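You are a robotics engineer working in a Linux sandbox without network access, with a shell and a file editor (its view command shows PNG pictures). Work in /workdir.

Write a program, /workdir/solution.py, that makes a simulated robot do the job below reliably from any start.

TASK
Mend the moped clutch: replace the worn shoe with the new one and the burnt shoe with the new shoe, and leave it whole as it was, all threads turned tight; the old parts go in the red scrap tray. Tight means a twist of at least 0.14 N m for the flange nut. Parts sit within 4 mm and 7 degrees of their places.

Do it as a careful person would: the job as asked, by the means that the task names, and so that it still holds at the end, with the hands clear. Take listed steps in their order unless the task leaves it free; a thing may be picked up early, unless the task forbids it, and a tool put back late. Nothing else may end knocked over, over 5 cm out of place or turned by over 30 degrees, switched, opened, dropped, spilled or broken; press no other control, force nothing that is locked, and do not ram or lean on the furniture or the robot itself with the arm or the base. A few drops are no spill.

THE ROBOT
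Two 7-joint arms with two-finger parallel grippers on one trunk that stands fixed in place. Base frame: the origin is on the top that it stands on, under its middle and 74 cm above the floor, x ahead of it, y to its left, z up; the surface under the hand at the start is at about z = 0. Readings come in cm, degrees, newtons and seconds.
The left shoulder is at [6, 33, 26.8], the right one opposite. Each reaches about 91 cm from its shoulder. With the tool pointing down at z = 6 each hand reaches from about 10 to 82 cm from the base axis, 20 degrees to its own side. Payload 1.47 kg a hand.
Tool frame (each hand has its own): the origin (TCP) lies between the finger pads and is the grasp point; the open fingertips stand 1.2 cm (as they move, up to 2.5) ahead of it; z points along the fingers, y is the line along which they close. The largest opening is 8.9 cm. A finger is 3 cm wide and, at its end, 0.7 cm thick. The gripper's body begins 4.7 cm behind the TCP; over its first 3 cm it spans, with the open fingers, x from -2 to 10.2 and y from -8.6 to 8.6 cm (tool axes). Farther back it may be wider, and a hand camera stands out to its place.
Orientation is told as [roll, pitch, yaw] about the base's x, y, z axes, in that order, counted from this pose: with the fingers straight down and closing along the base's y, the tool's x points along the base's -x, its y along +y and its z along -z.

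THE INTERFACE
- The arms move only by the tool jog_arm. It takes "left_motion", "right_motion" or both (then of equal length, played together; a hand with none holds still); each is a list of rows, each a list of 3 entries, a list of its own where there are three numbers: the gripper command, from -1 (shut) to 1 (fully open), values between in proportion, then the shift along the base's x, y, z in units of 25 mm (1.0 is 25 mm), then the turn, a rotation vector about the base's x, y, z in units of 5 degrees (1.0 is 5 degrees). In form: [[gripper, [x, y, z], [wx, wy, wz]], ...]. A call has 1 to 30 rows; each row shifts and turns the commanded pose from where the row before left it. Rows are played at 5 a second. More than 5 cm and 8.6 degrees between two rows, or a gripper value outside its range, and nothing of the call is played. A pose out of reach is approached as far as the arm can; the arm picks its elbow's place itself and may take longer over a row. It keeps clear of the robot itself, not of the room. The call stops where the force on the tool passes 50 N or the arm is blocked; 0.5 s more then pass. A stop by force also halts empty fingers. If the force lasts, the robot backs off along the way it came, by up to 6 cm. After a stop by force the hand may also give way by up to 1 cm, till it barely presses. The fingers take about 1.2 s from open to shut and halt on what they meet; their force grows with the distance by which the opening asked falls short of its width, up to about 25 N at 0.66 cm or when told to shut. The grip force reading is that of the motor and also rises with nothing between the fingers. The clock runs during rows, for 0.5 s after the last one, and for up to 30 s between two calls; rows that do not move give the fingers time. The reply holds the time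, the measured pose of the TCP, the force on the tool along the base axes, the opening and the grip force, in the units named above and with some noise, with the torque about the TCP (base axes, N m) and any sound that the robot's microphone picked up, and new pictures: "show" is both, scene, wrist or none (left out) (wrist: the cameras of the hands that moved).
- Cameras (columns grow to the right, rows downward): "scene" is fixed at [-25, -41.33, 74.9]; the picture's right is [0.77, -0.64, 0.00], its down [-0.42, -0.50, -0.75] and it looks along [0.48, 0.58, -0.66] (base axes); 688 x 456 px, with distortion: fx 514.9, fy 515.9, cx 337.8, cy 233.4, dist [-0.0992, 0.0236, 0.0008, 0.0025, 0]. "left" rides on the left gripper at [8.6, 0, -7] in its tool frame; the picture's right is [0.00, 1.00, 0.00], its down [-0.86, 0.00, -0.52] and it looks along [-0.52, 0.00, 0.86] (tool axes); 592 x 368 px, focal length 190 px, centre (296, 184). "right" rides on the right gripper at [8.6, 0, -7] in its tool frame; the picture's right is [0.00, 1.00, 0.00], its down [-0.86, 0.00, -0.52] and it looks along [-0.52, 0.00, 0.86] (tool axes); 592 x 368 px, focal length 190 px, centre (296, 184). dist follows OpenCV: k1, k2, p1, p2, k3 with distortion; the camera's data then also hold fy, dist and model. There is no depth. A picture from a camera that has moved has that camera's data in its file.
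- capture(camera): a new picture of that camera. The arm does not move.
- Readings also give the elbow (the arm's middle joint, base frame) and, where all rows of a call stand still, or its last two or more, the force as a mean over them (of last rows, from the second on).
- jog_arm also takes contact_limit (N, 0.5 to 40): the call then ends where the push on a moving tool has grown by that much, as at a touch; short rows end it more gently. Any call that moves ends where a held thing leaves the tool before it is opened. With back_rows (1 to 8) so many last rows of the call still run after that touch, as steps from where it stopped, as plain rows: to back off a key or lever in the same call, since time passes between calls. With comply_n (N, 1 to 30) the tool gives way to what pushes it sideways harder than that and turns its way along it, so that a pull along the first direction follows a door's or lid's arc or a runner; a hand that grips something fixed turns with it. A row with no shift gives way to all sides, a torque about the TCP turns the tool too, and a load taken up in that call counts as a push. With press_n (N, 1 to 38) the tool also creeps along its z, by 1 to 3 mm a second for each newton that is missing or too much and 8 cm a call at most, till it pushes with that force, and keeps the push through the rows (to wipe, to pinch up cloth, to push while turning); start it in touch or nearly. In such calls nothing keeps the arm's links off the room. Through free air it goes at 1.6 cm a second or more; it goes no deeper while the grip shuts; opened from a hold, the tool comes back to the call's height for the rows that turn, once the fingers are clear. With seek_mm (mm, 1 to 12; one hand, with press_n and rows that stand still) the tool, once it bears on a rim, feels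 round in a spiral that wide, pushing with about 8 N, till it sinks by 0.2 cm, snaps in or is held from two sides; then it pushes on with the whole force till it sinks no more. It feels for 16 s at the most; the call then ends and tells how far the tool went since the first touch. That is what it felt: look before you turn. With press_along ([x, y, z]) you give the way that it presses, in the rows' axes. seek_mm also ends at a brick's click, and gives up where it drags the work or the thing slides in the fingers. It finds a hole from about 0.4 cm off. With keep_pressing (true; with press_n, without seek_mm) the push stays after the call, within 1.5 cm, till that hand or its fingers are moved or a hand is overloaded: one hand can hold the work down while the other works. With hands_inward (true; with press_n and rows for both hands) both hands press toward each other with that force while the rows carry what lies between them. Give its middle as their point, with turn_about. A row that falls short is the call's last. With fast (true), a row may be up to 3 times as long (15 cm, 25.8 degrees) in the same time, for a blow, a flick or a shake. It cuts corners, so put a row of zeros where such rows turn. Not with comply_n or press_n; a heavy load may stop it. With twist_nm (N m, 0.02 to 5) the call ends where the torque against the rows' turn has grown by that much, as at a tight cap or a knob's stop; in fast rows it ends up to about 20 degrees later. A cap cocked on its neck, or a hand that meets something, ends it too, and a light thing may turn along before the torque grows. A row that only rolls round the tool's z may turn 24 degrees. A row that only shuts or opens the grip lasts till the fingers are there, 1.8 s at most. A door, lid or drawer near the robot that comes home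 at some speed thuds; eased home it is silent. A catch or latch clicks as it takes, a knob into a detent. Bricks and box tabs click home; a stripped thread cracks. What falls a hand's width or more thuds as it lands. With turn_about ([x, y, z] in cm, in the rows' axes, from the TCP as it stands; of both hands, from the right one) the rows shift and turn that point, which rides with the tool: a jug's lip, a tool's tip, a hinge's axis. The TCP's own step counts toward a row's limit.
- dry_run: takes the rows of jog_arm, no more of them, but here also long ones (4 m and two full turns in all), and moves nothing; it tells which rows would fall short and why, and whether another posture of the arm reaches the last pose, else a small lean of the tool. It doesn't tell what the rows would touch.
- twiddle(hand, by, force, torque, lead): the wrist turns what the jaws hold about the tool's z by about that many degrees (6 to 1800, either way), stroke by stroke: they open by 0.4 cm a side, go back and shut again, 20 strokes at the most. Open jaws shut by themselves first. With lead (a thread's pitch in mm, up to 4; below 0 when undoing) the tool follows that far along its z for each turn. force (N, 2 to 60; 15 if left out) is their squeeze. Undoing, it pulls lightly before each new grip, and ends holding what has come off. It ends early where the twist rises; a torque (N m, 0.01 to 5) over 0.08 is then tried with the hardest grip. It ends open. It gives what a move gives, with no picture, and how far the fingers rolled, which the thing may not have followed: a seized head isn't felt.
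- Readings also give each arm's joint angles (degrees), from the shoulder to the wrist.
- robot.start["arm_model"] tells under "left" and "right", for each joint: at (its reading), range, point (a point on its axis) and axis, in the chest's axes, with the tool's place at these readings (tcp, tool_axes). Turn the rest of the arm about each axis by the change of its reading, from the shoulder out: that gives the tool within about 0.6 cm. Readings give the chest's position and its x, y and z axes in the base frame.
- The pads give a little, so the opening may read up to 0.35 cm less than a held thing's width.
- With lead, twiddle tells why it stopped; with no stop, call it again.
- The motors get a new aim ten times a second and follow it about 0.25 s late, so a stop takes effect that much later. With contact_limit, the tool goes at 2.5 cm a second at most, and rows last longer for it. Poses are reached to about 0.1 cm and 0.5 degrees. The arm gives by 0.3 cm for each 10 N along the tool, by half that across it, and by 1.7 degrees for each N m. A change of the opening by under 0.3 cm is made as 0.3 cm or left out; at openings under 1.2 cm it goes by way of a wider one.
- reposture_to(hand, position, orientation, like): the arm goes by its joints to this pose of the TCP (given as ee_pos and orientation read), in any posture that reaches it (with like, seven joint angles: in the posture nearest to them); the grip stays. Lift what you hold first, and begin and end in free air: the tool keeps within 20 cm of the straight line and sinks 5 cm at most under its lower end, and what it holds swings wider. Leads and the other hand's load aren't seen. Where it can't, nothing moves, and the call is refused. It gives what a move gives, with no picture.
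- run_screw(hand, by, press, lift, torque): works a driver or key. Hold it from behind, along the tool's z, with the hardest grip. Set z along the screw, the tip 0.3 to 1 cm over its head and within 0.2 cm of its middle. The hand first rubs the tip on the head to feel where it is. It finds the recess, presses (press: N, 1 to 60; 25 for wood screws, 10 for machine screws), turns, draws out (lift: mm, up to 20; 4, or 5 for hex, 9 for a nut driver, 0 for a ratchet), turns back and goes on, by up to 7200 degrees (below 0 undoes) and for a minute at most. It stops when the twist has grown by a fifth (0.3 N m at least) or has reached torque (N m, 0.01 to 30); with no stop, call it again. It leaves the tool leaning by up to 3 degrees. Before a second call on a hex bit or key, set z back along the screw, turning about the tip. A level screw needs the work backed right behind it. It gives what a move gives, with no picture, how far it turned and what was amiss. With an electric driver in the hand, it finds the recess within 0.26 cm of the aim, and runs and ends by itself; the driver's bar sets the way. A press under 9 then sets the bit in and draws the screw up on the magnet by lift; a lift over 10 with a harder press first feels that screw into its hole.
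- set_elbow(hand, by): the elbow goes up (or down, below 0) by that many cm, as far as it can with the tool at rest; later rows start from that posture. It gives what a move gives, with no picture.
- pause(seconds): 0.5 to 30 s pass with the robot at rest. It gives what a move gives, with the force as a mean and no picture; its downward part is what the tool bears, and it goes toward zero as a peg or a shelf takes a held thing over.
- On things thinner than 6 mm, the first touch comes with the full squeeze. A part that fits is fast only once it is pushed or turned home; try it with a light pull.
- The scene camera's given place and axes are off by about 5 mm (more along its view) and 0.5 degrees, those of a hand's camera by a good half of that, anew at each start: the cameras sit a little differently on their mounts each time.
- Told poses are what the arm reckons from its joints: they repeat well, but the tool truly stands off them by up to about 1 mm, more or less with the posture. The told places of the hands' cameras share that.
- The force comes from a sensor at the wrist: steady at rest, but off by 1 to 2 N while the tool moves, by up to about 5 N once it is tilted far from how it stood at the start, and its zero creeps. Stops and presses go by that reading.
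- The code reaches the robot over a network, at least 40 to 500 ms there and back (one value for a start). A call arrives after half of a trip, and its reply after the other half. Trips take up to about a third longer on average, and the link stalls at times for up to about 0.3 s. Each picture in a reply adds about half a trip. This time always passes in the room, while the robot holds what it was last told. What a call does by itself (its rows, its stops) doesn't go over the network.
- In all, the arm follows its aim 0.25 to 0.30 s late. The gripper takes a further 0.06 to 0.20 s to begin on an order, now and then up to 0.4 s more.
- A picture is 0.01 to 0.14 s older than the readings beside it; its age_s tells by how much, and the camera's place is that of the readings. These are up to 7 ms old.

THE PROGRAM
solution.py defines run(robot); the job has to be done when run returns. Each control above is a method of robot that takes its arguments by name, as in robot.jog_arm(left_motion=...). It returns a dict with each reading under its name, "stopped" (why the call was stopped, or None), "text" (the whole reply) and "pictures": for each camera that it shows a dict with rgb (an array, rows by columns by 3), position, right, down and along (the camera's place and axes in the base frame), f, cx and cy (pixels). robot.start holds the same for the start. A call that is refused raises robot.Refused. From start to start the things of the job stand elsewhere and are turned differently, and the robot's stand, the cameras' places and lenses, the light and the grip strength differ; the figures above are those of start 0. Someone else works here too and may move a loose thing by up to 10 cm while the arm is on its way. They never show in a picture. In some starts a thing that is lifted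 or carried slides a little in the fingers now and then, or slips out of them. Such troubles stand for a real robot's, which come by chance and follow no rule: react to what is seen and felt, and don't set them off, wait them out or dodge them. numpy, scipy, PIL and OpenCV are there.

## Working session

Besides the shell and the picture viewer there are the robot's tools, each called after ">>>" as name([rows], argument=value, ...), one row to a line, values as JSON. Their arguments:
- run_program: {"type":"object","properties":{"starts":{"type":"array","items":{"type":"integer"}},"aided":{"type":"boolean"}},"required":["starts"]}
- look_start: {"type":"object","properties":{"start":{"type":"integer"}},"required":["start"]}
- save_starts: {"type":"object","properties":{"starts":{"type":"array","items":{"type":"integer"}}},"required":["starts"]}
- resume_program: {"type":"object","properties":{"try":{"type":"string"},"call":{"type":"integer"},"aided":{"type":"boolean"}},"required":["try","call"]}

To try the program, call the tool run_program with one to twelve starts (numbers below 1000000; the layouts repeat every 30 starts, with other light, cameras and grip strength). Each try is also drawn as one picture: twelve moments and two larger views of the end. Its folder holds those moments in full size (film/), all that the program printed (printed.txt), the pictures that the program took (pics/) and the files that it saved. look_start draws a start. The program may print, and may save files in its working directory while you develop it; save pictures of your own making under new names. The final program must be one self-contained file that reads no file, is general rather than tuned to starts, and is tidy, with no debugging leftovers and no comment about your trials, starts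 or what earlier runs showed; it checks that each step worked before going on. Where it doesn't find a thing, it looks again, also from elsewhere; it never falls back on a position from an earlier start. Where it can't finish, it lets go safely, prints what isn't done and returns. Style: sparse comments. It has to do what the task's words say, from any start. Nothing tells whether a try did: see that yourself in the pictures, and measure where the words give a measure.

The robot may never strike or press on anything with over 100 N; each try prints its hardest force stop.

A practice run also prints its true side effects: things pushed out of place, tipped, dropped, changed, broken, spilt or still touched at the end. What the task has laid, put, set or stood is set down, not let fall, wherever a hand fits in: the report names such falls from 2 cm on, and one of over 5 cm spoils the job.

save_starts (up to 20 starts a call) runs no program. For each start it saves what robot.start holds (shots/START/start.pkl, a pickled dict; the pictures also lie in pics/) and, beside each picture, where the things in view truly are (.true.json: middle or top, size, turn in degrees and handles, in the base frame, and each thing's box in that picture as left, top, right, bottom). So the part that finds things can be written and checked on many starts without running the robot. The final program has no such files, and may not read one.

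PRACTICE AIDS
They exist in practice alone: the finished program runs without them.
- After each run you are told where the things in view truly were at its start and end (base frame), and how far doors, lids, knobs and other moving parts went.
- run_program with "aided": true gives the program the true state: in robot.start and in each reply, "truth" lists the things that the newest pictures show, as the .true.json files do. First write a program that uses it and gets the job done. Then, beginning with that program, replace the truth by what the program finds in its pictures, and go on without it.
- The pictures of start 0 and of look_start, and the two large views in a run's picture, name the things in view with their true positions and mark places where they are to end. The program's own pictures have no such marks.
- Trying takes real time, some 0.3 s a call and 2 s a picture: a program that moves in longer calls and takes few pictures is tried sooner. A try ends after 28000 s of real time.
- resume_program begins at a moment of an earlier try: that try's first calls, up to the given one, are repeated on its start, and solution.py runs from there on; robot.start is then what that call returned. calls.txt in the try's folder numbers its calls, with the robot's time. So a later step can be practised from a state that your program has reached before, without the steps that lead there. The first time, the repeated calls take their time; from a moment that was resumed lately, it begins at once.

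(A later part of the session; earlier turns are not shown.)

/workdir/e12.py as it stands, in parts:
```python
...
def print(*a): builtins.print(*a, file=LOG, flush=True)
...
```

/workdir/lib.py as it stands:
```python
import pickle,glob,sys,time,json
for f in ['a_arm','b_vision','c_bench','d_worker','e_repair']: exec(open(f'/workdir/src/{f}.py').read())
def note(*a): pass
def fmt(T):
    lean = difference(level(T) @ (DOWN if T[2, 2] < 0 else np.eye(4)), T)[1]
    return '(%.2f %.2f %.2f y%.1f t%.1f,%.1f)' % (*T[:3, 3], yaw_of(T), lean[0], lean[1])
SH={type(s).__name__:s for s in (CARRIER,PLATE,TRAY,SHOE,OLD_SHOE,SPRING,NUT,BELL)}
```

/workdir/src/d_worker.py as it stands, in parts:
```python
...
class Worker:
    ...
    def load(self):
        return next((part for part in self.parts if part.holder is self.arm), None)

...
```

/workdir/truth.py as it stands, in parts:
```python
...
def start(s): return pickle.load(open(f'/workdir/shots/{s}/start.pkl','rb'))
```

```bash
cd /workdir && sed -n 280,302p src/d_worker.py; cat src/e_repair.py src/f_run.py
```

```text
        """Goes down over the part and shuts the fingers; backs off if it is not between them."""
        arm, hover, goal = self.arm, self.arm.aim, part.pose @ grip.pose
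        above = at_height(goal @ AHEAD, arm.z)
        arm.follow(line(arm.aim, above) + line(above, goal @ AHEAD, .5), contact_limit=5)
        arm.settle(goal @ AHEAD, .07)
        arm.lower(goal, 4, .35)
        offset, short = inv(arm.pose) @ part.pose, arm.z - goal[2, 3]
        shut = grip.width - 1 if grip.width > 4 else 0  # from a wide opening the fingertips would dig into the mat
        if short < .4 and abs(arm.grip(shut) - grip.width) < .6 and arm.width > .1:
            arm.held_width, part.holder, part.offset, self.held_by = arm.width, arm, offset, grip
            part.missed_at = []
            note('gripped', part.name, arm.width, short, arm.reading('wrist_force'))
            return True
        note('missed', part.name, arm.width, short)
        part.missed_at.append(part.pose)
        arm.grip(grip.opening)
        arm.follow(line(arm.aim, arm.aim @ AHEAD, .8) + line(arm.aim @ AHEAD, hover))
        return False

    @cached_property
    def leans(self):
        """The leans of the tool that the arm can take over the mat."""
        places = [pose(*self.arm.shoulder + polar(32, -45)[:2], 4, yaw) for yaw in range(0, 360, 15)]


# ---------------------------------------------------------------- the repair

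BELL_SEAT, NUT_SEAT = pose(z=3.56), pose(z=8.6)
SHOE_SEATS = [pose(z=3.5, yaw=yaw) for yaw in (-90, 90)]
SPRING_SEATS = [pose(yaw=yaw) @ pose(y=2.728, z=5.34) for yaw in (-5, 175)]
SWING = 45.
THREAD, PITCH, TORQUE = .85, 1.25, .22


def swung(angle):
    """A shoe's move as it swings out about its pin."""
    return pose(*PIVOT, -angle) @ pose(*-PIVOT)


class Repair(Worker):
    def add(self, name, shape, offset, holder=None):
        self.parts.append(Part(name, shape, offset, holder))
        return self.parts[-1]

    def survey(self):
        right = Arm(self.robot, 'right')
        right.go(at_height(right.aim, 36))
        right.reposture(tool(38, -38, 36, 180))
        self.views = []
        for view in self.overviews():
            self.views.append(view)
            if len(self.views) >= 5:
                plates, trays, shoes = (self.sightings(shape, self.views, cell=.4) for shape in (PLATE, TRAY, SHOE))
                if plates and trays and len(shoes) > 1:
                    break
        else:
            raise Mishap('the clutch, the tray and two new shoes are not all to be seen')
        self.plate = self.add('clutch', PLATE, pose(*plates[0][:3, 3], wrap(yaw_of(plates[0]), 180)))
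        self.tray = self.add('scrap tray', TRAY, trays[0])
        self.new = [self.add('new shoe', SHOE, T) for T in shoes[:2]]
        self.old = [self.add('old shoe', OLD_SHOE, seat, self.plate) for seat in SHOE_SEATS]
        self.springs = [self.add('spring', SPRING, seat, self.plate) for seat in SPRING_SEATS]
        self.bell = self.add('bell', BELL, BELL_SEAT, self.plate)
        self.nut = self.add('nut', NUT, NUT_SEAT, self.plate)
        self.add('carrier', CARRIER, EYE, self.plate)
        self.floor = Floor(self.views, self.solids())

    def calibrate(self):
        """Finds how the hand camera sits on its mount from four sides of the clutch."""
        views = self.circle(self.plate.pose, 17, (135, 45, -45, -135))
        members = [(PLATE, EYE), (BELL, BELL_SEAT), (NUT, NUT_SEAT)]

        def fitted(start):
            self.plate.place(start)
            return Fit(members, views, start, (1, 1, 0, 0, 0, 3), self.solids(), (10, 8, 6, 4, 2.5, 1.5, 1.5), (.3,) * 6)

        if len(views) < 3:
            raise Mishap('the clutch cannot be looked at from all sides')
        starts = [pose(x, y) @ self.plate.pose for x, y in itertools.product(np.linspace(-1.6, 1.6, 5), repeat=2)]
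        fit = fitted(max(map(fitted, starts), key=lambda option: option.count).pose)
        if not fit.good:
            raise Mishap('the clutch does not look as it should')
        note('calibrated', len(views), fit, self.plate.pose, fit.mount[:3, 3], difference(EYE, fit.mount)[1])
        self.camera_error = fit.mount
        self.plate.place(fit.pose)
        for view in self.views:
            view.camera = view.camera @ fit.mount
        for part in [self.tray] + self.new:
            self.refit(part, self.views, (.5, .5, 0, 0, 0, 3))

    def undo_nut(self):
        """Unscrews the nut two turns at a time, each from the far side of the wrist's range."""
        arm, nut = self.arm, self.nut
        self.reach_for(nut, sorted(NUT.grips, key=lambda grip: abs(arm.roll(nut.pose @ grip.pose) + 90))[:1], 3.5)
        start = nut.pose @ nut.grip.pose
        arm.settle(raised(start, 2))
        arm.lower(start)
        for turns in range(2, 20, 2):
            stopped = arm.call('twiddle', hand=arm.hand, by=-720, force=30, lead=-PITCH)
            note('twiddle', stopped, fmt(arm.pose), arm.width, arm.reading('joint angles').round())
            if 'come off' in stopped:
                arm.opening, arm.held_width, self.held_by = 0, arm.width, nut.grip
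                nut.holder, nut.offset = arm, inv(nut.grip.pose)
                return self.draw(nut)
            arm.follow(arm.sweep(raised(start, min(turns * PITCH / 10, THREAD)), 1))
        raise Mishap('the nut does not come off')

    def put_aside(self, part):
        if part is self.nut and part.holder is self.plate:
            self.undo_nut()
        for _ in range(8):
            if part.upright:
                return
            self.fetch(part)
            self.park(part)
        raise Mishap(f'the {part.name} does not come to lie upright')

    def tell_shoes_apart(self):
        """Puts the worn shoe first: the burnt one is the darker."""
        self.must_travel(self.arm.over(self.plate.pose, 17))
        view = self.sight_clutch()
        faces = {shoe: apply(shoe.pose, SHOE.face)[None] for shoe in self.old}
        self.old.sort(key=lambda shoe: -np.median(view.sample(view.light, faces[shoe])))
        note('shades', [float(np.median(view.sample(view.light, faces[shoe]))) for shoe in self.old], fmt(self.old[0].pose))
        self.old[0].name, self.old[1].name = 'worn shoe', 'burnt shoe'

    def sight_swing(self, shoe):
        """Takes a picture and finds how far a shoe is swung out; False if that is not to be seen."""
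        views, spread, was = [self.sight_clutch()], (.1, .1, .1, 2, 2, 3), shoe.offset
        for offset in [was] + [shoe.seat @ swung(angle) for angle in range(0, 60, 5)]:
            shoe.offset = offset
            if self.refit(shoe, views, spread):
                return True
        shoe.offset = was
        return False

    def swing(self, shoe, end, slack=0.):
        """Swings a shoe about its pin to an angle, lifting it a little by its free post."""
        arm = self.arm

        def pinch(angle, side, lift=0.):
            return self.plate.pose @ shoe.seat @ swung(angle) @ tool(*POSTS[1, :2], 4.55 + lift, side)

        def angle():
            return wrap(yaw_of(shoe.seat) - yaw_of(shoe.offset))

        sides = sorted((156.25, -23.75), key=lambda side: max(arm.strain(pinch(a, side)) for a in (0, SWING)))
        for _ in range(5):
            arm.opening, expected = 2., angle()
            side = next((side for side in sides if self.travel(pinch(expected, side, 4.5), pinch(end, side))), None)
            if side is None:
                raise Mishap(f'the {shoe.name} is out of reach')
            seen, start = self.sight_swing(shoe), angle()
            if seen and abs(start - end) < slack:
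                return
            if abs(start - expected) > 8:
                continue
            arm.settle(pinch(start, side, 1.4), .08)
            arm.lower(pinch(start, side))
            done = .25 < arm.grip(0) < .7
            if done:
                path = [pinch(a, side, .3) for a in np.linspace(start, end, 2 + int(abs(end - start) / 3.5))]
                done = not arm.follow(line(arm.aim, path[0], .15) + path, contact_limit=12) and arm.width > .25
                if done:
                    arm.settle(pinch(end, side, .3), limit=4)
                    arm.lower(pinch(end, side, .08), 5)
                shoe.offset = shoe.seat @ swung(end + wrap(yaw_of(pinch(end, side)) - yaw_of(arm.pose)))
            note('swung', done, start, arm.width, fmt(arm.pose), fmt(pinch(end, side)), arm.reading('wrist_force'))
            arm.grip(2.)
            arm.follow(line(arm.aim, raised(arm.aim, 2), .6))
            if done:
                return
            if not seen:
                return self.locate(shoe)
        raise Mishap(f'the {shoe.name} does not swing on its pin')

    def scrap(self, shoe):
        """Lays the held shoe in the tray, as far back as it goes, and sees how it lies."""
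        grip, hand, taken = inv(shoe.offset), self.held_by.hand, []
        rest = self.righted(shoe.shape, grip, hand, 30 if tilt_of(grip @ DOWN) < 30 else 1)
        rest = pose(*-apply(rest, shoe.shape.points).mean(0)[:2]) @ rest
        points = np.vstack([shoe.shape.points, apply(grip, hand)])
        for tries in range(5):
            self.floor.update(self.solids(but=[self.arm]) + taken)
            ranked = []
            for x, y, yaw in itertools.product(np.arange(-6, 6.1, .5), (-2, -1, 0, 1, 2), range(0, 360, 15)):
                T = self.tray.pose @ pose(x, y, .4, yaw) @ rest
                room = self.floor.room(apply(T, points))
                if room > 0:
                    ranked.append((6 / min(room, 1) - apply(T, shoe.shape.points)[:, 0].min(), T))
            place = self.carry(shoe, (T for _, T in sorted(ranked, key=lambda option: option[0])))
            was, view = self.tray.pose, self.look()
            if self.held_by in SHOE.grips:
                self.sight_load(view)
            if not self.refit(self.tray, [view], (.4, .4, 0, 0, 0, 3), (14, 9, 6, 4, 2.5, 1.5)):
                self.search(self.tray)
            elif self.set_down(shoe, self.tray.pose @ inv(was) @ place, tries):
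                views = [self.look()] + self.circle(pose(*apply(shoe.pose, shoe.shape.middle)), 14, (45, -45), 2)
                if not self.refit(shoe, views, (.4, .4, .1, 2, 2, 4)):
                    self.locate(shoe)
                return
            else:
                taken.append(prism(ring(2, centre=apply(place, shoe.shape.middle)), 0, 3))
        raise Mishap(f'the {shoe.name} could not be laid in the tray')

    def in_tray(self, shoe):
        body = apply(inv(self.tray.pose) @ shoe.pose, shoe.shape.points)
        return not shoe.holder and (abs(body[:, :2]) < [9.6, 7.6]).all()

    def remove_shoe(self, shoe):
        if shoe.holder is self.plate:
            self.swing(shoe, SWING, 4)
        for tries in range(5):
            try:
                self.fetch(shoe)
            except Mishap:
                if not self.in_tray(shoe):
                    raise
            else:
                on_edge = abs(shoe.pose[2, 2]) < .7
                (self.park if on_edge and tries < 2 else self.scrap)(shoe)
            if self.in_tray(shoe):
                return shoe.place(shoe.pose, self.tray)
        raise Mishap(f'the {shoe.name} does not lie in the tray')

    def fit_shoe(self, k):
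        shoe = self.new[k]
        shoe.seat, shoe.grip = self.old[k].seat, self.old[k].grip
        for _ in range(4):
            if shoe.holder is not self.plate:
                self.bring_home(shoe, shoe.seat @ swung(SWING))
                self.release(shoe, shoe.pose, self.plate)
            self.swing(shoe, 0)
            if shoe.holder is self.plate and self.sits(shoe, shoe.seat, 1.3):
                return
        raise Mishap('a new shoe does not sit right')

    def refit_part(self, part, seat):
        for _ in range(4):
            self.bring_home(part, seat)
            self.release(part, self.plate.pose @ seat, self.plate)
            if self.sits(part, seat):
                return
        raise Mishap(f'the {part.name} does not sit right')

    def fit_spring(self, k):
        spring = self.springs[k]
        posts = np.vstack([apply(shoe.offset, POSTS) for shoe in self.new])
        ends = np.array([posts[norm(posts - eye, axis=1).argmin()] for eye in apply(spring.seat, SPRING.eyes)])
        x, y, _ = ends[0] - ends[1]
        note('span', np.hypot(x, y))
        self.refit_part(spring, pose(*ends.mean(0)[:2], spring.seat[2, 3], np.degrees(np.arctan2(y, x))))

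    def tighten_nut(self):
        """Screws the nut down from the start of its thread; True if it has come to be tight on the bell."""
        arm, nut, start = self.arm, self.nut, self.arm.aim
        arm.held_width = 0
        for _ in range(8):
            stopped = arm.call('twiddle', hand=arm.hand, by=720, force=30, lead=PITCH, torque=TORQUE)
            note('twiddle', stopped, fmt(arm.pose), arm.width, arm.reading('joint angles').round())
            arm.opening, gap = nut.grip.opening, arm.z - (self.plate.pose @ nut.seat @ inv(nut.offset))[2, 3]
            if stopped or gap < -.3:
                break
            arm.follow(arm.sweep(at_height(start, arm.z), 1))
        note('gap', gap)
        self.release(nut, at_height(level(nut.pose), nut.seat[2, 3] + max(gap, 0)), self.plate)
        return 'torque asked for' in stopped and gap < .3

    def fit_nut(self):
        arm, nut = self.arm, self.nut
        starts = [raised(nut.seat, THREAD) @ pose(yaw=yaw) for yaw in range(0, 360, 60)]
        for _ in range(3):
            if nut.holder is self.plate:
                self.undo_nut()
            self.bring_home(nut, min(starts, key=lambda T: abs(arm.roll(self.plate.pose @ T @ nut.grip.pose) - 90)))
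            if self.tighten_nut():
                return
        raise Mishap('the nut is not tight')

    def steps(self):
        yield 'finding the parts', self.survey
        yield 'measuring the clutch', self.calibrate
        for part in [self.nut, self.bell] + self.springs:
            yield f'taking the {part.name} off', partial(self.put_aside, part)
        yield 'telling the old shoes apart', self.tell_shoes_apart
        for k, old in enumerate(self.old):
            yield f'scrapping the {old.name}', partial(self.remove_shoe, old)
            yield f'fitting a new shoe for the {old.name}', partial(self.fit_shoe, k)
        for k in (0, 1):
            yield 'hooking a spring on', partial(self.fit_spring, k)
        yield 'putting the bell on', partial(self.refit_part, self.bell, BELL_SEAT)
        yield 'tightening the nut', self.fit_nut

    def persist(self, step):
        """Does a step; goes on with it after a slip, and tries once more after another mishap."""
        slips, retries = 6, 1
        while True:
            try:
                return step()
            except Dropped:
                note('DROPPED', self.load.name, fmt(self.load.pose), self.arm.width)
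                slips -= 1
                self.let_go()
                if not slips:
                    raise
            except Mishap:
                note('MISHAP', repr(__import__('sys').exc_info()[1]))
                retries -= 1
                if retries < 0 or not self.floor:
                    raise
                self.rise(16)

    def withdraw(self):
        """Puts down what is still in the hand and takes the hand clear."""
        if self.load:
            with suppress(Mishap, self.robot.Refused):
                self.park(self.load)
        if self.load:
            self.arm.lower(at_height(self.arm.aim, 2.6), 3, .4)
            self.release(self.load, self.load.pose)
        self.rise(24)


def run(robot):
    repair = Repair(robot)
    steps = repair.steps()
    for name, step in steps:
        try:
            repair.persist(step)
        except (Mishap, robot.Refused) as reason:
            rest = [later for later, _ in steps] if repair.floor else ['the whole repair']
            print(f'Stopped because {reason}. Not done: {"; ".join([name] + rest)}.')
            break
    else:
        print('The clutch has both new shoes, its nut is tight, and the old shoes are in the tray.')
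    with suppress(Mishap, robot.Refused):
        repair.withdraw()
```

```bash
cd /workdir && cat src/c_bench.py src/dev.py; cat mk3.sh final.sh; cat ed.py; ls runs | tail -20
```

```text
# ---------------------------------------------------------------- the bench

class Part:
    """A thing and where it is: on the bench, or riding on a holder (the clutch, the tray or the arm)."""

    def __init__(self, name, shape, offset, holder=None):
        self.name, self.shape, self.offset, self.holder = name, shape, offset, holder
        self.seat, self.grip, self.missed_at = offset, None, []

    @property
    def pose(self):
        return self.holder.pose @ self.offset if self.holder else self.offset

    @property
    def solids(self):
        T = self.pose
        return [apply(T, solid) for solid in self.shape.solids]

    @property
    def upright(self):
        """Whether it lies the right way up on the bare mat."""
        return not self.holder and self.offset[2, 3] < .2 and tilt_of(self.offset) < 3

    def place(self, T, holder=None):
        self.offset, self.holder = inv(holder.pose) @ T if holder else T, holder

    def lay(self, T, was):
        """Places it upright at T, in the one of its like-looking turns that is nearest to how it was."""
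        self.place(pose(*T[:3, 3], yaw_of(was) + wrap(yaw_of(T) - yaw_of(was), self.shape.period)))


ROBOT = [prism(ring(5.6), 0, 5), prism(oblong(10, 2.8) - [3, 0, 0], 0, 10.5), prism(ring(3, centre=(-2, -2, 0)), 0, 40),
         *[prism(ring(radius, centre=(x, y, 0)), 0, top)
           for y in (33, -33) for x, radius, top in ((6, 6.6, 2), (6, 5, 40), (0, 4, 5))]]


class Floor:
    """Heights over the bench. What is neither bare mat nor a known solid counts as a steep hill."""
    cell, corner, cells = .5, np.array([-25., -60., 0]), (220, 270)
    margins = [0, .5, 1, 1.5, 2, 3, 4]

    def __init__(self, views, solids):
        grid = np.dstack([*np.indices(self.cells) * self.cell, np.zeros(self.cells)]) + self.corner
        bare = np.max([view.sample(view.colours['mat'], grid) for view in views], 0) > .5
        known = cv2.dilate(self.stamped(np.zeros(self.cells, np.float32), solids), self.disc(2)) > 0
        unknown = cv2.morphologyEx((~bare & ~known).astype(np.uint8), cv2.MORPH_OPEN, self.disc(1))
        unknown[[0, -1]] = unknown[:, [0, -1]] = 1
        self.hills = 3 * self.cell * cv2.distanceTransform(unknown, cv2.DIST_L2, 5)
        self.update(solids)

    def disc(self, radius):
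        return cv2.getStructuringElement(cv2.MORPH_ELLIPSE, (2 * round(radius / self.cell) + 1,) * 2)

    def index(self, points):
        cells = np.round((points[..., :2] - self.corner[:2]) / self.cell).astype(np.int32)
        return np.clip(cells, 0, np.array(self.cells, np.int32) - 1)

    def stamped(self, heights, solids):
        for solid in solids + ROBOT:
            layer = np.zeros_like(heights)
            cv2.fillConvexPoly(layer, cv2.convexHull(self.index(solid)[:, ::-1].copy()), float(solid[:, 2].max()))
            heights = np.maximum(heights, layer)
        return heights

    def update(self, solids):
        heights = self.stamped(self.hills, solids)
        self.layers = np.array([cv2.dilate(heights, self.disc(margin)) for margin in self.margins])

    def hill(self, points):
        cells = self.index(points)
        return self.hills[cells[..., 0], cells[..., 1]]

    def unknown(self, view):
        """Mask of the pixels that look at a hill."""
        return np.any([self.hill(view.ground(z)) > z for z in (0, 2, 4, 6, 9)], 0)

    def under(self, points, margin):
        """The greatest height near each point; margin counts through the margins."""
        cells = self.index(points)
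        return self.layers[margin, cells[..., 0], cells[..., 1]]

    def room(self, points):
        """How far points stay sideways from anything higher, up to 4 cm; -1 if they meet something."""
        clear = (self.under(points, slice(None)) < points[:, 2] + .1).all(1)
        return self.margins[clear.sum() - 1] if clear[0] else -1

    def crowding(self, points, shift):
        """Grows with what points would meet while they shift, and with what stands round them at the end."""
        met = sum(np.clip(self.under(points + shift * part, 0) - points[:, 2], 0, 1).mean() for part in (.25, .5, .75, 1))
        return 5 * met + np.clip(self.under(points + shift, slice(None)) - points[:, 2], 0, 1).mean()

    def lift(self, poses, points, from_end, lowest):
        """How far each pose has to rise for its points to pass over everything, more closely near a way's ends."""
        moved = points @ poses[:, :3, :3].transpose(0, 2, 1) + poses[:, None, :3, 3]
        care = np.minimum(from_end, 3)[:, None]
        ground = self.under(moved, care.astype(int)) + 1 + .2 * care
        return (np.maximum(ground, np.minimum(lowest, 4 * from_end[:, None])) - moved[..., 2]).max(1)


class Route:
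    """Ways from where the arm is to a goal. With a load they keep low and over bare mat, where a fall does no harm."""

    def __init__(self, arm, floor, load, goal):
        self.arm, self.floor, self.load = arm, floor, load
        self.ends = np.array([arm.unfold(arm.aim), arm.unfold(goal)])
        points = [hand_points(arm.width), finger_points(arm.opening or 1, 1), finger_points(arm.opening or 1, -1)]
        self.points = np.vstack(points + ([apply(load.offset, load.shape.points)] if load else []))

    def from_end(self, way):
        return np.min([distance + angle / 8 for distance, angle in (Arm.spans(way, end) for end in self.ends)], 0)

    def heights(self, way):
        """The least height of the tool at each station."""
        return way[:, 6] + self.floor.lift(self.arm.fold(way), self.points, self.from_end(way), 3.3 if self.load else 5.5)

    def detour(self):
        """The best way through a lattice of reaches, bearings and stages of the wrist's turn."""
        stages = np.linspace(*self.ends, 2 + int(norm(np.diff(self.ends[:, 2:6], axis=0)) / 15))
        reaches = np.union1d(self.ends[:, 0], np.arange(20, 70, 2))
        bearings = np.union1d(self.ends[:, 1], np.arange(-120, 40, 3))
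        lattice = np.tile(stages[:, None, None], (1, len(reaches), len(bearings), 1))
        lattice[..., 0], lattice[..., 1] = reaches[:, None], bearings
        shape, stations = lattice.shape[:3], lattice.reshape(-1, 7)
        heights = np.concatenate([self.heights(layer.reshape(-1, 7)) for layer in lattice])
        excess = heights - heights.min() if self.load else .15 * np.maximum(heights - self.ends[:, 6].max(), 0)
        toll = 1 + excess + .4 * excess ** 2 + .5 * np.maximum(23 - stations[:, 0], 0)
        numbers = np.pad(np.arange(len(stations)).reshape(shape), 1, constant_values=-1)
        onward = np.array([np.roll(numbers, move, (0, 1, 2))[1:-1, 1:-1, 1:-1].ravel()
                           for move in itertools.product((0, -1), (-1, 0, 1), (-1, 0, 1)) if any(move)])
        here, there = np.nonzero(onward >= 0)[1], onward[onward >= 0]
        distance, angle = Arm.spans(stations[here], stations[there])
        cost = (np.hypot(distance, angle / 4) + .5 * abs(heights[here] - heights[there])) * (toll[here] + toll[there])
        first, last = (np.ravel_multi_index((stage, reaches.searchsorted(end[0]), bearings.searchsorted(end[1])), shape)
                       for stage, end in zip((0, shape[0] - 1), self.ends))
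        _, before = csgraph.dijkstra(csr_matrix((cost + 1e-6, (here, there)), (len(stations),) * 2), indices=first,
                                     return_predecessors=True)
        chain = [last]
        while chain[0] != first:
            chain.insert(0, before[chain[0]])
        return stations[chain]

    def path(self, way):
        """Poses along a way, with its corners rounded, at heights that clear everything."""
        way = self.arm.pace(way, .6, 3)
        way[1:-1] = gaussian_filter1d(way, 1.2, 0, mode='nearest')[1:-1]
        heights = np.maximum(self.heights(way), 0 if self.load else np.linspace(*self.ends[:, 6], len(way)))
        heights[[0, -1]] = self.ends[:, 6]
        rows = np.arange(len(way))
        way[:, 6] = (heights - .8 * np.maximum(abs(rows - rows[:, None]) - 1, 0)).max(1)
        way = np.vstack([self.ends[0], way, self.ends[1]])
        steps = np.minimum(1.2 + .5 * self.from_end(way[1:]), 2.5 if self.load else 4)
        return list(self.arm.fold(self.arm.pace(way, steps))[1:])

    def paths(self):
        yield self.path(self.detour())
        yield self.path(self.ends)


import builtins, pickle, base64, traceback, time, zlib
LOG = open('log.txt', 'w')
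CALLS = [0]
CLOCK = [0.]
TRUTH = {}
def fmt(T):
    lean = difference(level(T) @ (DOWN if T[2, 2] < 0 else np.eye(4)), T)[1]
    return '(%.2f %.2f %.2f y%.1f t%.1f,%.1f)' % (*T[:3, 3], yaw_of(T), lean[0], lean[1])
def note(*a):
    out, a = [], list(a)
    while a:
        x = a.pop(0)
        if isinstance(x, Fit):
            T = a.pop(0); s, r = difference(T, x.pose)
            if T[2, 2] < 0: s, r = T[:3, :3].T @ s, T[:3, :3].T @ r
            x = '%s n%d %.2f d%s r%s' % ('ok' if x.good else 'BAD', x.count, x.share, s.round(2), r.round(1))
        elif isinstance(x, np.ndarray): x = x.round(2)
        elif isinstance(x, float): x = round(x, 2)
        elif isinstance(x, str): x = x.replace('\n', ' | ')
        out.append(x)
    builtins.print('[%d %.0f]' % (CALLS[0], CLOCK[0]), *out, file=LOG, flush=True)
class Spy:
    def __init__(self, robot): self.r = robot; self.start = robot.start; self.Refused = robot.Refused
    def __getattr__(self, name):
        def call(**k):
            CALLS[0] += 1
            job = JOB[0]
            if name == 'jog_arm' and SLIP and job.load and job.arm.held_width and 'contact_limit' not in k and len(k['left_motion']) > 7 and SLIPS.get(id(job.load), 0) < SLIP[0] and RNG.random() < SLIP[1]:
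                n = RNG.integers(1, min(len(k['left_motion']), SLIP[2])); SLIPS[id(job.load)] = SLIPS.get(id(job.load), 0) + 1
                rows = k['left_motion'][:n + 3]
                for row in rows[n:]: row[0] = min(1., 2 * (job.arm.width + .8) / OPEN - 1)
                self.r.jog_arm(left_motion=rows); k = dict(left_motion=[[-1, [0, 0, 0], [0, 0, 0]]] * 2); CALLS[0] += 1
                note('INJECT', job.load.name, int(n))
            reply = getattr(self.r, name)(**k)
            CLOCK[0] = reply.get('t', CLOCK[0])
            if name == 'capture' and k['camera'] == 'left':
                arm = JOB[0].arm
                pickle.dump((reply['pictures']['left'], arm.pose, arm.width, JOB[0].camera_error, [(p.name, type(p.shape).__name__, p.pose, getattr(p.holder, 'name', 'arm' if p.holder else None)) for p in JOB[0].parts], reply.get('truth')), open('c%03d.pkl' % CALLS[0], 'wb'))
                TRUTH['t'] = reply.get('truth')
            if name == 'dry_run' and 'fall short' in reply['text']: note('   short:', reply['text'].split('(row')[1][:70].replace('\n', ' '))
            if name not in ('capture', 'dry_run') and 'passed its limit' in (reply['stopped'] or ''): note('   FORCE', name, reply['stopped'][:110], reply['left_ee_pos'], reply['left_orientation'], reply['left_joint angles'], [(f.name, f.lineno) for f in traceback.extract_stack()][-8:])
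            if name == 'jog_arm' and 'contact_limit' in k and VERBOSE: note('   touch', len(k['left_motion']), (reply['stopped'] or '-')[:260], reply['left_ee_pos'], reply['left_orientation'], reply['left_wrist_force'], reply['left_joint angles'])
            if name == 'jog_arm' and reply['stopped'] and 'contact_limit' not in k: note('   STOP', reply['stopped'][:70], reply['left_ee_pos'], reply['left_width'])
            if name != 'capture' and name != 'dry_run' and 'sound' in reply['text'].lower(): note('   SOUND', [l for l in reply['text'].split('\n') if 'sound' in l.lower()])
            return reply
        return call
_examine = Worker.examine
def examine(self, part, views, reach):
    pickle.dump(dict(views=[(v.rgb.astype(np.uint8), v.camera, v.focal, v.centre, v.fingers) for v in views], reach=reach, k=self.parts.index(part), hills=self.floor.hills.astype(np.float16), truth=TRUTH.get('t'),
                     parts=[(p.name, type(p.shape).__name__, p.pose) for p in self.parts]), open('e%03d.pkl' % CALLS[0], 'wb'))
    T, ok = _examine(self, part, views, reach)
    mid = apply(T, (part.shape.points.min(0) + part.shape.points.max(0)) / 2)
    true = [t for t in TRUTH.get('t') or [] if part.name in t['name'] and 'centre' in t]
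    true = min(true, key=lambda t: norm(mid - t['centre'])) if true else None
    note('   found', part.name, ok, mid, 'yaw %.0f tilt %.0f' % (yaw_of(T), tilt_of(T)), 'TRUE', true and (true['centre'], true['yaw'], true.get('tilt')))
    return T, ok
Worker.examine = examine
JOB = [None]
VERBOSE = False
SLIP, SLIPS, RNG = None, {}, np.random.default_rng()
SHAPES = dict(CARRIER=CARRIER, PLATE=PLATE, TRAY=TRAY, SHOE=SHOE, OLD_SHOE=OLD_SHOE, SPRING=SPRING, NUT=NUT, BELL=BELL)
def save(job, k):
    P = job.parts
    def ref(v):
        if isinstance(v, Part): return ('part', P.index(v))
        if isinstance(v, list) and v and isinstance(v[0], Part): return ('parts', [P.index(p) for p in v])
        return ('plain', v)
    d = dict(step=k, calls=CALLS[0], start={n: job.robot.start[n] for n in ('arm_model', 'chest position', 'chest axes')},
             arm={n: v for n, v in vars(job.arm).items() if n in ('aim', 'opening', 'held_width')},
             hills=job.floor.hills.astype(np.float16),
             parts=[(p.name, [n for n, s in SHAPES.items() if s is p.shape][0], p.offset, p.seat,
                     None if p.grip is None else p.shape.grips.index(p.grip),
                     'arm' if p.holder is job.arm else P.index(p.holder) if p.holder else None) for p in P],
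             rest={n: ref(v) for n, v in vars(job).items() if n not in ('robot', 'arm', 'parts', 'floor', 'views', 'held_by', 'chance')})
    open('state%02d.txt' % k, 'w').write('%d\n%s' % (CALLS[0], base64.b64encode(zlib.compress(pickle.dumps(d))).decode()))
def restore(robot, text):
    d = pickle.loads(zlib.decompress(base64.b64decode(text)))
    CALLS[0] = d['calls']
    robot.start = {**robot.pause(seconds=.5), **d['start']}
    job = Repair(robot); vars(job.arm).update(d['arm'])
    for name, shape, offset, seat, grip, _ in d['parts']:
        p = job.add(name, SHAPES[shape], offset); p.seat = seat; p.grip = None if grip is None else p.shape.grips[grip]
    for p, row in zip(job.parts, d['parts']): p.holder = job.arm if row[5] == 'arm' else None if row[5] is None else job.parts[row[5]]
    for n, (kind, v) in d['rest'].items(): setattr(job, n, job.parts[v] if kind == 'part' else [job.parts[i] for i in v] if kind == 'parts' else v)
    job.camera_error = getattr(job, 'mount', job.camera_error)
    job.floor = Floor.__new__(Floor); job.floor.hills = d['hills'].astype(np.float32); job.floor.update(job.solids())
    return job, d['step'] + 1
def run(robot):
    robot = Spy(robot); t0 = time.time()
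    job, first = restore(robot, STATE) if STATE else (Repair(robot), 0)
    JOB[0] = job
    try:
        for k, (name, step) in enumerate(job.steps()):
            if first <= k <= LAST:
                note('=====', k, name, 'real %.0f' % (time.time() - t0))
                job.persist(step); save(job, k)
        job.withdraw(); note('END', 'real %.0f' % (time.time() - t0)); print('END')
    except Exception as e:
        note('FAILED', repr(e), [(f.name, f.lineno) for f in traceback.extract_tb(e.__traceback__)]); print('FAILED', repr(e))
#!/bin/bash
# usage: mk3.sh last [run_folder state_number]
cd /workdir; cat src/a_arm.py src/b_vision.py src/c_bench.py src/d_worker.py src/e_repair.py src/dev.py > solution.py
echo "LAST = $1" >> solution.py
if [ -n "$2" ]; then f=runs/$2/state$(printf %02d $3).txt; echo "STATE = '$(tail -1 $f)'" >> solution.py; echo "resume $2 at call $(head -1 $f)"; else echo "STATE = None" >> solution.py; fi
python -c "import ast;ast.parse(open('/workdir/solution.py').read())"; python -m pyflakes solution.py 2>/dev/null
exit 0
#!/bin/bash
cd /workdir; cat src/a_arm.py src/b_vision.py src/c_bench.py src/d_worker.py src/e_repair.py src/f_run.py | grep -v '^ *note(' > solution.py
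python -c "import ast;ast.parse(open('/workdir/solution.py').read())"; grep -n "note(\|fmt(" solution.py; wc -l solution.py
def sub(f,a,b):
    s=open(f).read(); assert s.count(a)==1,(f,a,s.count(a)); open(f,'w').write(s.replace(a,b))
def between(f,a,b,new):
    s=open(f).read(); i=s.index(a); j=s.index(b,i); open(f,'w').write(s[:i]+new+s[j:])
A,B,C,D,E=['/workdir/src/%s.py'%n for n in ('a_arm','b_vision','c_bench','d_worker','e_repair')]
065_start514
065_start515
065_start516
065_start517
065_start518
065_start519
066_start520
066_start521
066_start522
066_start523
066_start524
066_start525
066_start526
066_start527
066_start528
066_start529
067_start523
068_start523
069_start523
070_start523
```

```bash
cd /workdir && cp solution.py old/probe_last.py && cp old/final_3.py solution.py && sed -n 285,345p runs/066_start523/calls.txt | cut -c1-260; ls runs/066_start523 | head; tail -40 old/probe_last.py
```

```text
285 652.4 s jog_arm
286 652.5 s capture
287 653.9 s jog_arm
288 654.8 s jog_arm
289 655.6 s jog_arm
290 656.5 s jog_arm
291 657.4 s jog_arm
292 660.5 s jog_arm
293 661.9 s jog_arm
294 663.6 s jog_arm
295 663.8 s dry_run
296 665.5 s jog_arm
297 665.6 s capture
298 666.0 s dry_run
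299 669.1 s jog_arm
300 669.2 s capture
301 669.6 s dry_run
302 672.6 s jog_arm
303 672.7 s capture
304 675.1 s jog_arm
305 676.0 s jog_arm
306 680.0 s jog_arm
307 681.7 s jog_arm
308 681.9 s dry_run
309 683.6 s jog_arm
310 684.5 s reposture_to
311 685.4 s reposture_to
312 688.4 s jog_arm
313 690.8 s reposture_to
314 692.5 s reposture_to
315 693.3 s reposture_to
316 694.2 s reposture_to
317 695.5 s jog_arm
318 696.6 s jog_arm
319 697.5 s reposture_to
320 698.3 s reposture_to
321 699.2 s reposture_to
322 700.1 s reposture_to
323 701.6 s jog_arm
324 702.5 s reposture_to
325 703.4 s reposture_to
326 704.2 s reposture_to
327 705.1 s reposture_to
328 712.0 s jog_arm
329 717.3 s jog_arm
330 718.8 s jog_arm
331 720.4 s jog_arm
332 722.3 s jog_arm
calls.txt
film
film.png
pics
printed.txt
solution.py
    job = Repair(robot); vars(job.arm).update(d['arm'])
    for name, shape, offset, seat, grip, _ in d['parts']:
        p = job.add(name, SHAPES[shape], offset); p.seat = seat; p.grip = None if grip is None else p.shape.grips[grip]
    for p, row in zip(job.parts, d['parts']): p.holder = job.arm if row[5] == 'arm' else None if row[5] is None else job.parts[row[5]]
    for n, (kind, v) in d['rest'].items(): setattr(job, n, job.parts[v] if kind == 'part' else [job.parts[i] for i in v] if kind == 'parts' else v)
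    job.camera_error = getattr(job, 'mount', job.camera_error)
    job.floor = Floor.__new__(Floor); job.floor.hills = d['hills'].astype(np.float32); job.floor.update(job.solids())
    return job, d['step'] + 1
def run(robot):
    robot = Spy(robot); t0 = time.time()
    job, first = restore(robot, STATE) if STATE else (Repair(robot), 0)
    JOB[0] = job
    try:
        for k, (name, step) in enumerate(job.steps()):
            if first <= k <= LAST:
                note('=====', k, name, 'real %.0f' % (time.time() - t0))
                job.persist(step); save(job, k)
        job.withdraw(); note('END', 'real %.0f' % (time.time() - t0)); print('END')
    except Exception as e:
        note('FAILED', repr(e), [(f.name, f.lineno) for f in traceback.extract_tb(e.__traceback__)]); print('FAILED', repr(e))
LAST = 99
STATE = None
def run(robot):
    arm = Arm(robot, 'left'); arm.opening = 0
    def show(tag): print(tag, fmt(arm.pose), arm.reading('joint angles').round(), arm.reading('elbow').round())
    def jump(goal):
        reach, bearing = arm.bearing(goal @ WRIST)
        like = arm.reading('joint angles'); like[[0, 1, 2, 4, 6]] = [arm.sense * bearing, 2 * reach - goal[2, 3] - 72, 0, 0, arm.roll(goal)]
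        try:
            arm.aim = goal
            arm.call('reposture_to', hand='left', position=goal[:3, 3].tolist(), orientation=angles_of(goal).tolist(), like=like.tolist())
            show(f'like {like.round()}'); return True
        except robot.Refused as e:
            arm.aim = arm.pose; print('refused', like.round(), str(e)[:60])
    show('start')
    if arm.z < 27: arm.go(at_height(arm.aim, 28)); show('risen')
    for _ in range(2):
        try: arm.call('set_elbow', hand='left', by=20); show('set_elbow')
        except robot.Refused as e: print('refused', str(e)[:100])
    jump(arm.over(pose(24.5, 8), 30)) or jump(arm.over(pose(26, -5), 30)) or jump(arm.aim)
```

```bash
cd /workdir && for r in 067 068 069 070; do echo == $r; cat runs/${r}_start523/printed.txt | cut -c1-250; cat runs/${r}_start523/log.txt 2>/dev/null | cut -c1-250; done; ls k*.py; sed -n 1,60p k3.py
```

```text
== 067
['arm_model', 'chest axes', 'chest position', 'left_ee_pos', 'left_elbow', 'left_gripper_force', 'left_joint angles', 'left_moment', 'left_orientation', 'left_width', 'left_wrist_force', 'pictures', 'right_ee_pos', 'right_elbow', 'right_gripper_force
[24.39, 7.94, 15.97] [0.1, -0.2, 81.2] [81.1, -29.4, -26.8, 153.5, -15.9, 54.4, -32.0] [6.69, 43.51, 54.61] 1.92
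== 068
start (43.75 35.87 11.33 y119.8 t0.0,-0.1) [ 109.   17. -113.  144.   22.   44.  -82.] [ 8. 25. 55.]
upright [ -4.  -8.   0.   0. -65.]
like [ 86.  12. -90. 144.  18.  44. -78.] (43.73 35.88 11.38 y119.8 t0.0,-0.1) [ 108.   18. -112.  144.   24.   45.  -82.] [ 8. 25. 55.]
like [ 80.  11. -84. 144.  18.  45. -78.] (43.71 35.88 11.35 y119.9 t0.0,0.0) [ 106.   19. -110.  144.   26.   46.  -84.] [ 9. 24. 55.]
refused [ 69.  10. -73. 144.  17.  46. -78.] it found no way there; nothing moved
refused [ 51.   6. -55. 144.  13.  46. -74.] it found no way there; nothing moved
like [ -4.  -8.   0. 144.   0.  46. -65.] (43.76 35.85 11.35 y119.9 t-0.0,-0.4) [ -3.  -7.  -2. 146.  -0.  41. -64.] [ 8. 33. 56.]
set_elbow (43.75 35.85 11.33 y119.9 t-0.0,-0.4) [ -3.  -7.  -2. 146.  -0.  41. -64.] [ 8. 33. 56.]
set_elbow (43.75 35.85 11.33 y119.9 t-0.0,-0.4) [ -3.  -7.  -2. 146.  -0.  41. -64.] [ 8. 33. 56.]
set_elbow (43.75 35.85 11.33 y119.9 t-0.0,-0.4) [ -3.  -7.  -2. 146.  -0.  41. -64.] [ 8. 33. 56.]
== 069
start (43.75 35.87 11.33 y119.8 t0.0,-0.1) [ 109.   17. -113.  144.   22.   44.  -82.] [ 8. 25. 55.]
risen (43.92 35.91 27.94 y119.8 t0.0,0.0) [ 117.   31. -132.  126.   23.   76.  -85.] [ 4. 20. 54.]
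set_elbow (43.90 35.92 27.90 y119.8 t0.0,0.0) [ 133.   24. -144.  127.   15.   73.  -78.] [ 3. 25. 55.]
set_elbow (43.85 35.91 27.92 y119.8 t-0.0,0.1) [ 148.   21. -156.  128.    9.   72.  -72.] [ 2. 28. 56.]
refused [ 53. -40.   0. 128.   0.  72.   0.] it found no way there; nothing moved
like [ 62. -16.   0. 128.   0.  72.   0.] (26.03 -4.95 29.95 y117.7 t-0.1,-0.3) [ 62. -10.   1. 116.  -0.  74.  -0.] [ 6. 33. 57.]
== 070
start (24.43 7.95 29.96 y126.1 t0.1,0.1) [ 150.   68. -133.  130.   44.  104.  -49.] [-14.  17.  41.]
set_elbow (24.41 7.93 29.96 y126.1 t0.0,0.1) [ 175.   48. -140.  133.   29.   88.  -31.] [-13.  28.  49.]
set_elbow (24.41 7.93 29.96 y126.1 t0.1,0.1) [ 175.   48. -140.  133.   29.   88.  -31.] [-13.  28.  49.]
refused [ 53. -40.   0. 133.   0.  88.   0.] it found no way there; nothing moved
refused [ 62. -16.   0. 133.   0.  88.   0.] it found no way there; nothing moved
refused [ 54. -40.   0. 133.   0.  88.  -0.] it found no way there; nothing moved
k1.py
k2.py
k3.py
exec(open('/workdir/lib.py').read())
R=np.load('/tmp/at.npy')
def feat(r):
    T=pose(*r[:3])@spin([r[4],r[5],0])@pose(yaw=r[3])@DOWN; W=(T@WRIST)[:3,3]; x,y=W[:2]-[6,33]; reach=np.hypot(x,y); o=np.array([x,y,0])/reach
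    phi=np.radians(22+1.85*(W[2]-25)); ahead=-(T[:3,2]@o)*np.cos(phi)-T[2,2]*np.sin(phi)
    return 'reach %.0f h %.0f out %.2f side %.2f ahead %.2f'%(reach,W[2],T[:3,2]@o,T[:3,2]@np.cross([0,0,1],o),ahead)
for k in range(1,len(R)):
    if R[k,11]<5 and R[k-1,11]>=5:
        for j in (k-1,k): print(R[j].round().astype(int).tolist(),feat(R[j]))
        print()
print('steep ok')
for k in range(1,len(R)):
    if np.hypot(*R[k,4:6])>25 and R[k,11]>=5 and abs(R[k,8])>35: print(R[k].round().astype(int).tolist(),feat(R[k]))
```

```bash
cd /workdir && cat > k4.py <<'E'
import pickle, numpy as np, glob
from scipy.spatial.transform import Rotation as R
from scipy.optimize import least_squares
s=pickle.load(open(sorted(glob.glob('shots/*/start.pkl'))[0],'rb'))
m=s['arm_model']['left']
print({k:np.round(v,1).tolist() for k,v in m.items()})
def fk(q):
    T=np.eye(4)
    for a,p,at,x in zip(m['axis'],m['point'],m['at'],q):
        M=np.eye(4); M[:3,:3]=R.from_rotvec(np.array(a)*(x-at),degrees=True).as_matrix(); M[:3,3]=p-M[:3,:3]@p; T=T@M
    E=np.eye(4); E[:3,:3]=np.array(m['tool_axes']).T; E[:3,3]=m['tcp']; T=T@E; T[2,3]+=26.8
    return T
if __name__=='__main__':
  for z in (4,10,16,22,30):
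    out=[]
    for reach in (24,30,36,40,44,48,52,56,60):
        def res(v):
            T=fk([0,v[0],0,v[1],0,v[2],0]); return [T[0,3]-6-reach,T[2,3]-z,30*T[0,2]]
        r=least_squares(res,[0,120,60]); out.append('%5.0f(%3.0f)'%(r.x[0],2*reach-z-72))
    print(z,*out)
E
python k4.py
```

```text
Traceback (most recent call last):
  File "/workdir/k4.py", line 6, in <module>
    print({k:np.round(v,1).tolist() for k,v in m.items()})
             ~~~~~~~~^^^^^
numpy._core._exceptions._UFuncOutputCastingError: Cannot cast ufunc 'multiply' output from dtype('float64') to dtype('bool') with casting rule 'same_kind'
```

```bash
cd /workdir && python - <<'E'
import pickle,glob
s=pickle.load(open(sorted(glob.glob('shots/*/start.pkl'))[0],'rb'))
print(s['arm_model']['left'])
E
```

```text
{'at': [63.42, -37.52, -24.62, 119.62, -14.81, 95.1, -137.85], 'range': [[-175.0, 175.0], [-116.0, 118.0], [-175.0, 175.0], [-3.0, 181.0], [-175.0, 175.0], [-95.0, 178.0], [-175.0, 175.0]], 'point': [[6.0, 33.0, 0.0], [6.0, 33.0, 0.0], [-1.98, 48.96, 23.24], [1.67, 46.55, 26.15], [27.8, 25.59, 36.67], [27.8, 25.59, 36.67], [33.45, 20.5, 26.97]], 'axis': [[0.0, 0.0, -1.0], [0.8943, 0.4474, 0.0], [0.2725, -0.5447, -0.7931], [0.6653, 0.7022, -0.2537], [-0.7389, 0.6678, -0.0893], [0.6704, 0.742, 0.0009], [-0.0009, -0.0005, 1.0]], 'slides': [False, False, False, False, False, False, False], 'tcp': [33.46, 20.51, 11.99], 'tool_axes': [[-1.0, -0.0008, -0.0009], [-0.0008, 1.0, 0.0005], [0.0009, 0.0005, -1.0]]}
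```

```bash
cd /workdir && sed -i '/^print({k:np.round/d' k4.py && python k4.py
```

```text
4   -21(-28)    -8(-16)     2( -4)     8(  4)    14( 12)    20( 20)    25( 28)    31( 36)    38( 44)
10   -37(-34)   -21(-22)    -8(-10)    -1( -2)     6(  6)    12( 14)    19( 22)    25( 30)    33( 38)
16   -45(-40)   -29(-28)   -16(-16)    -8( -8)    -1(  0)     6(  8)    13( 16)    21( 24)    28( 32)
22   -49(-46)   -34(-34)   -21(-22)   -13(-14)    -5( -6)     2(  2)    10( 10)    18( 18)    26( 26)
30   -48(-54)   -35(-42)   -23(-30)   -15(-22)    -8(-14)     0( -6)     8(  2)    16( 10)    26( 18)
```

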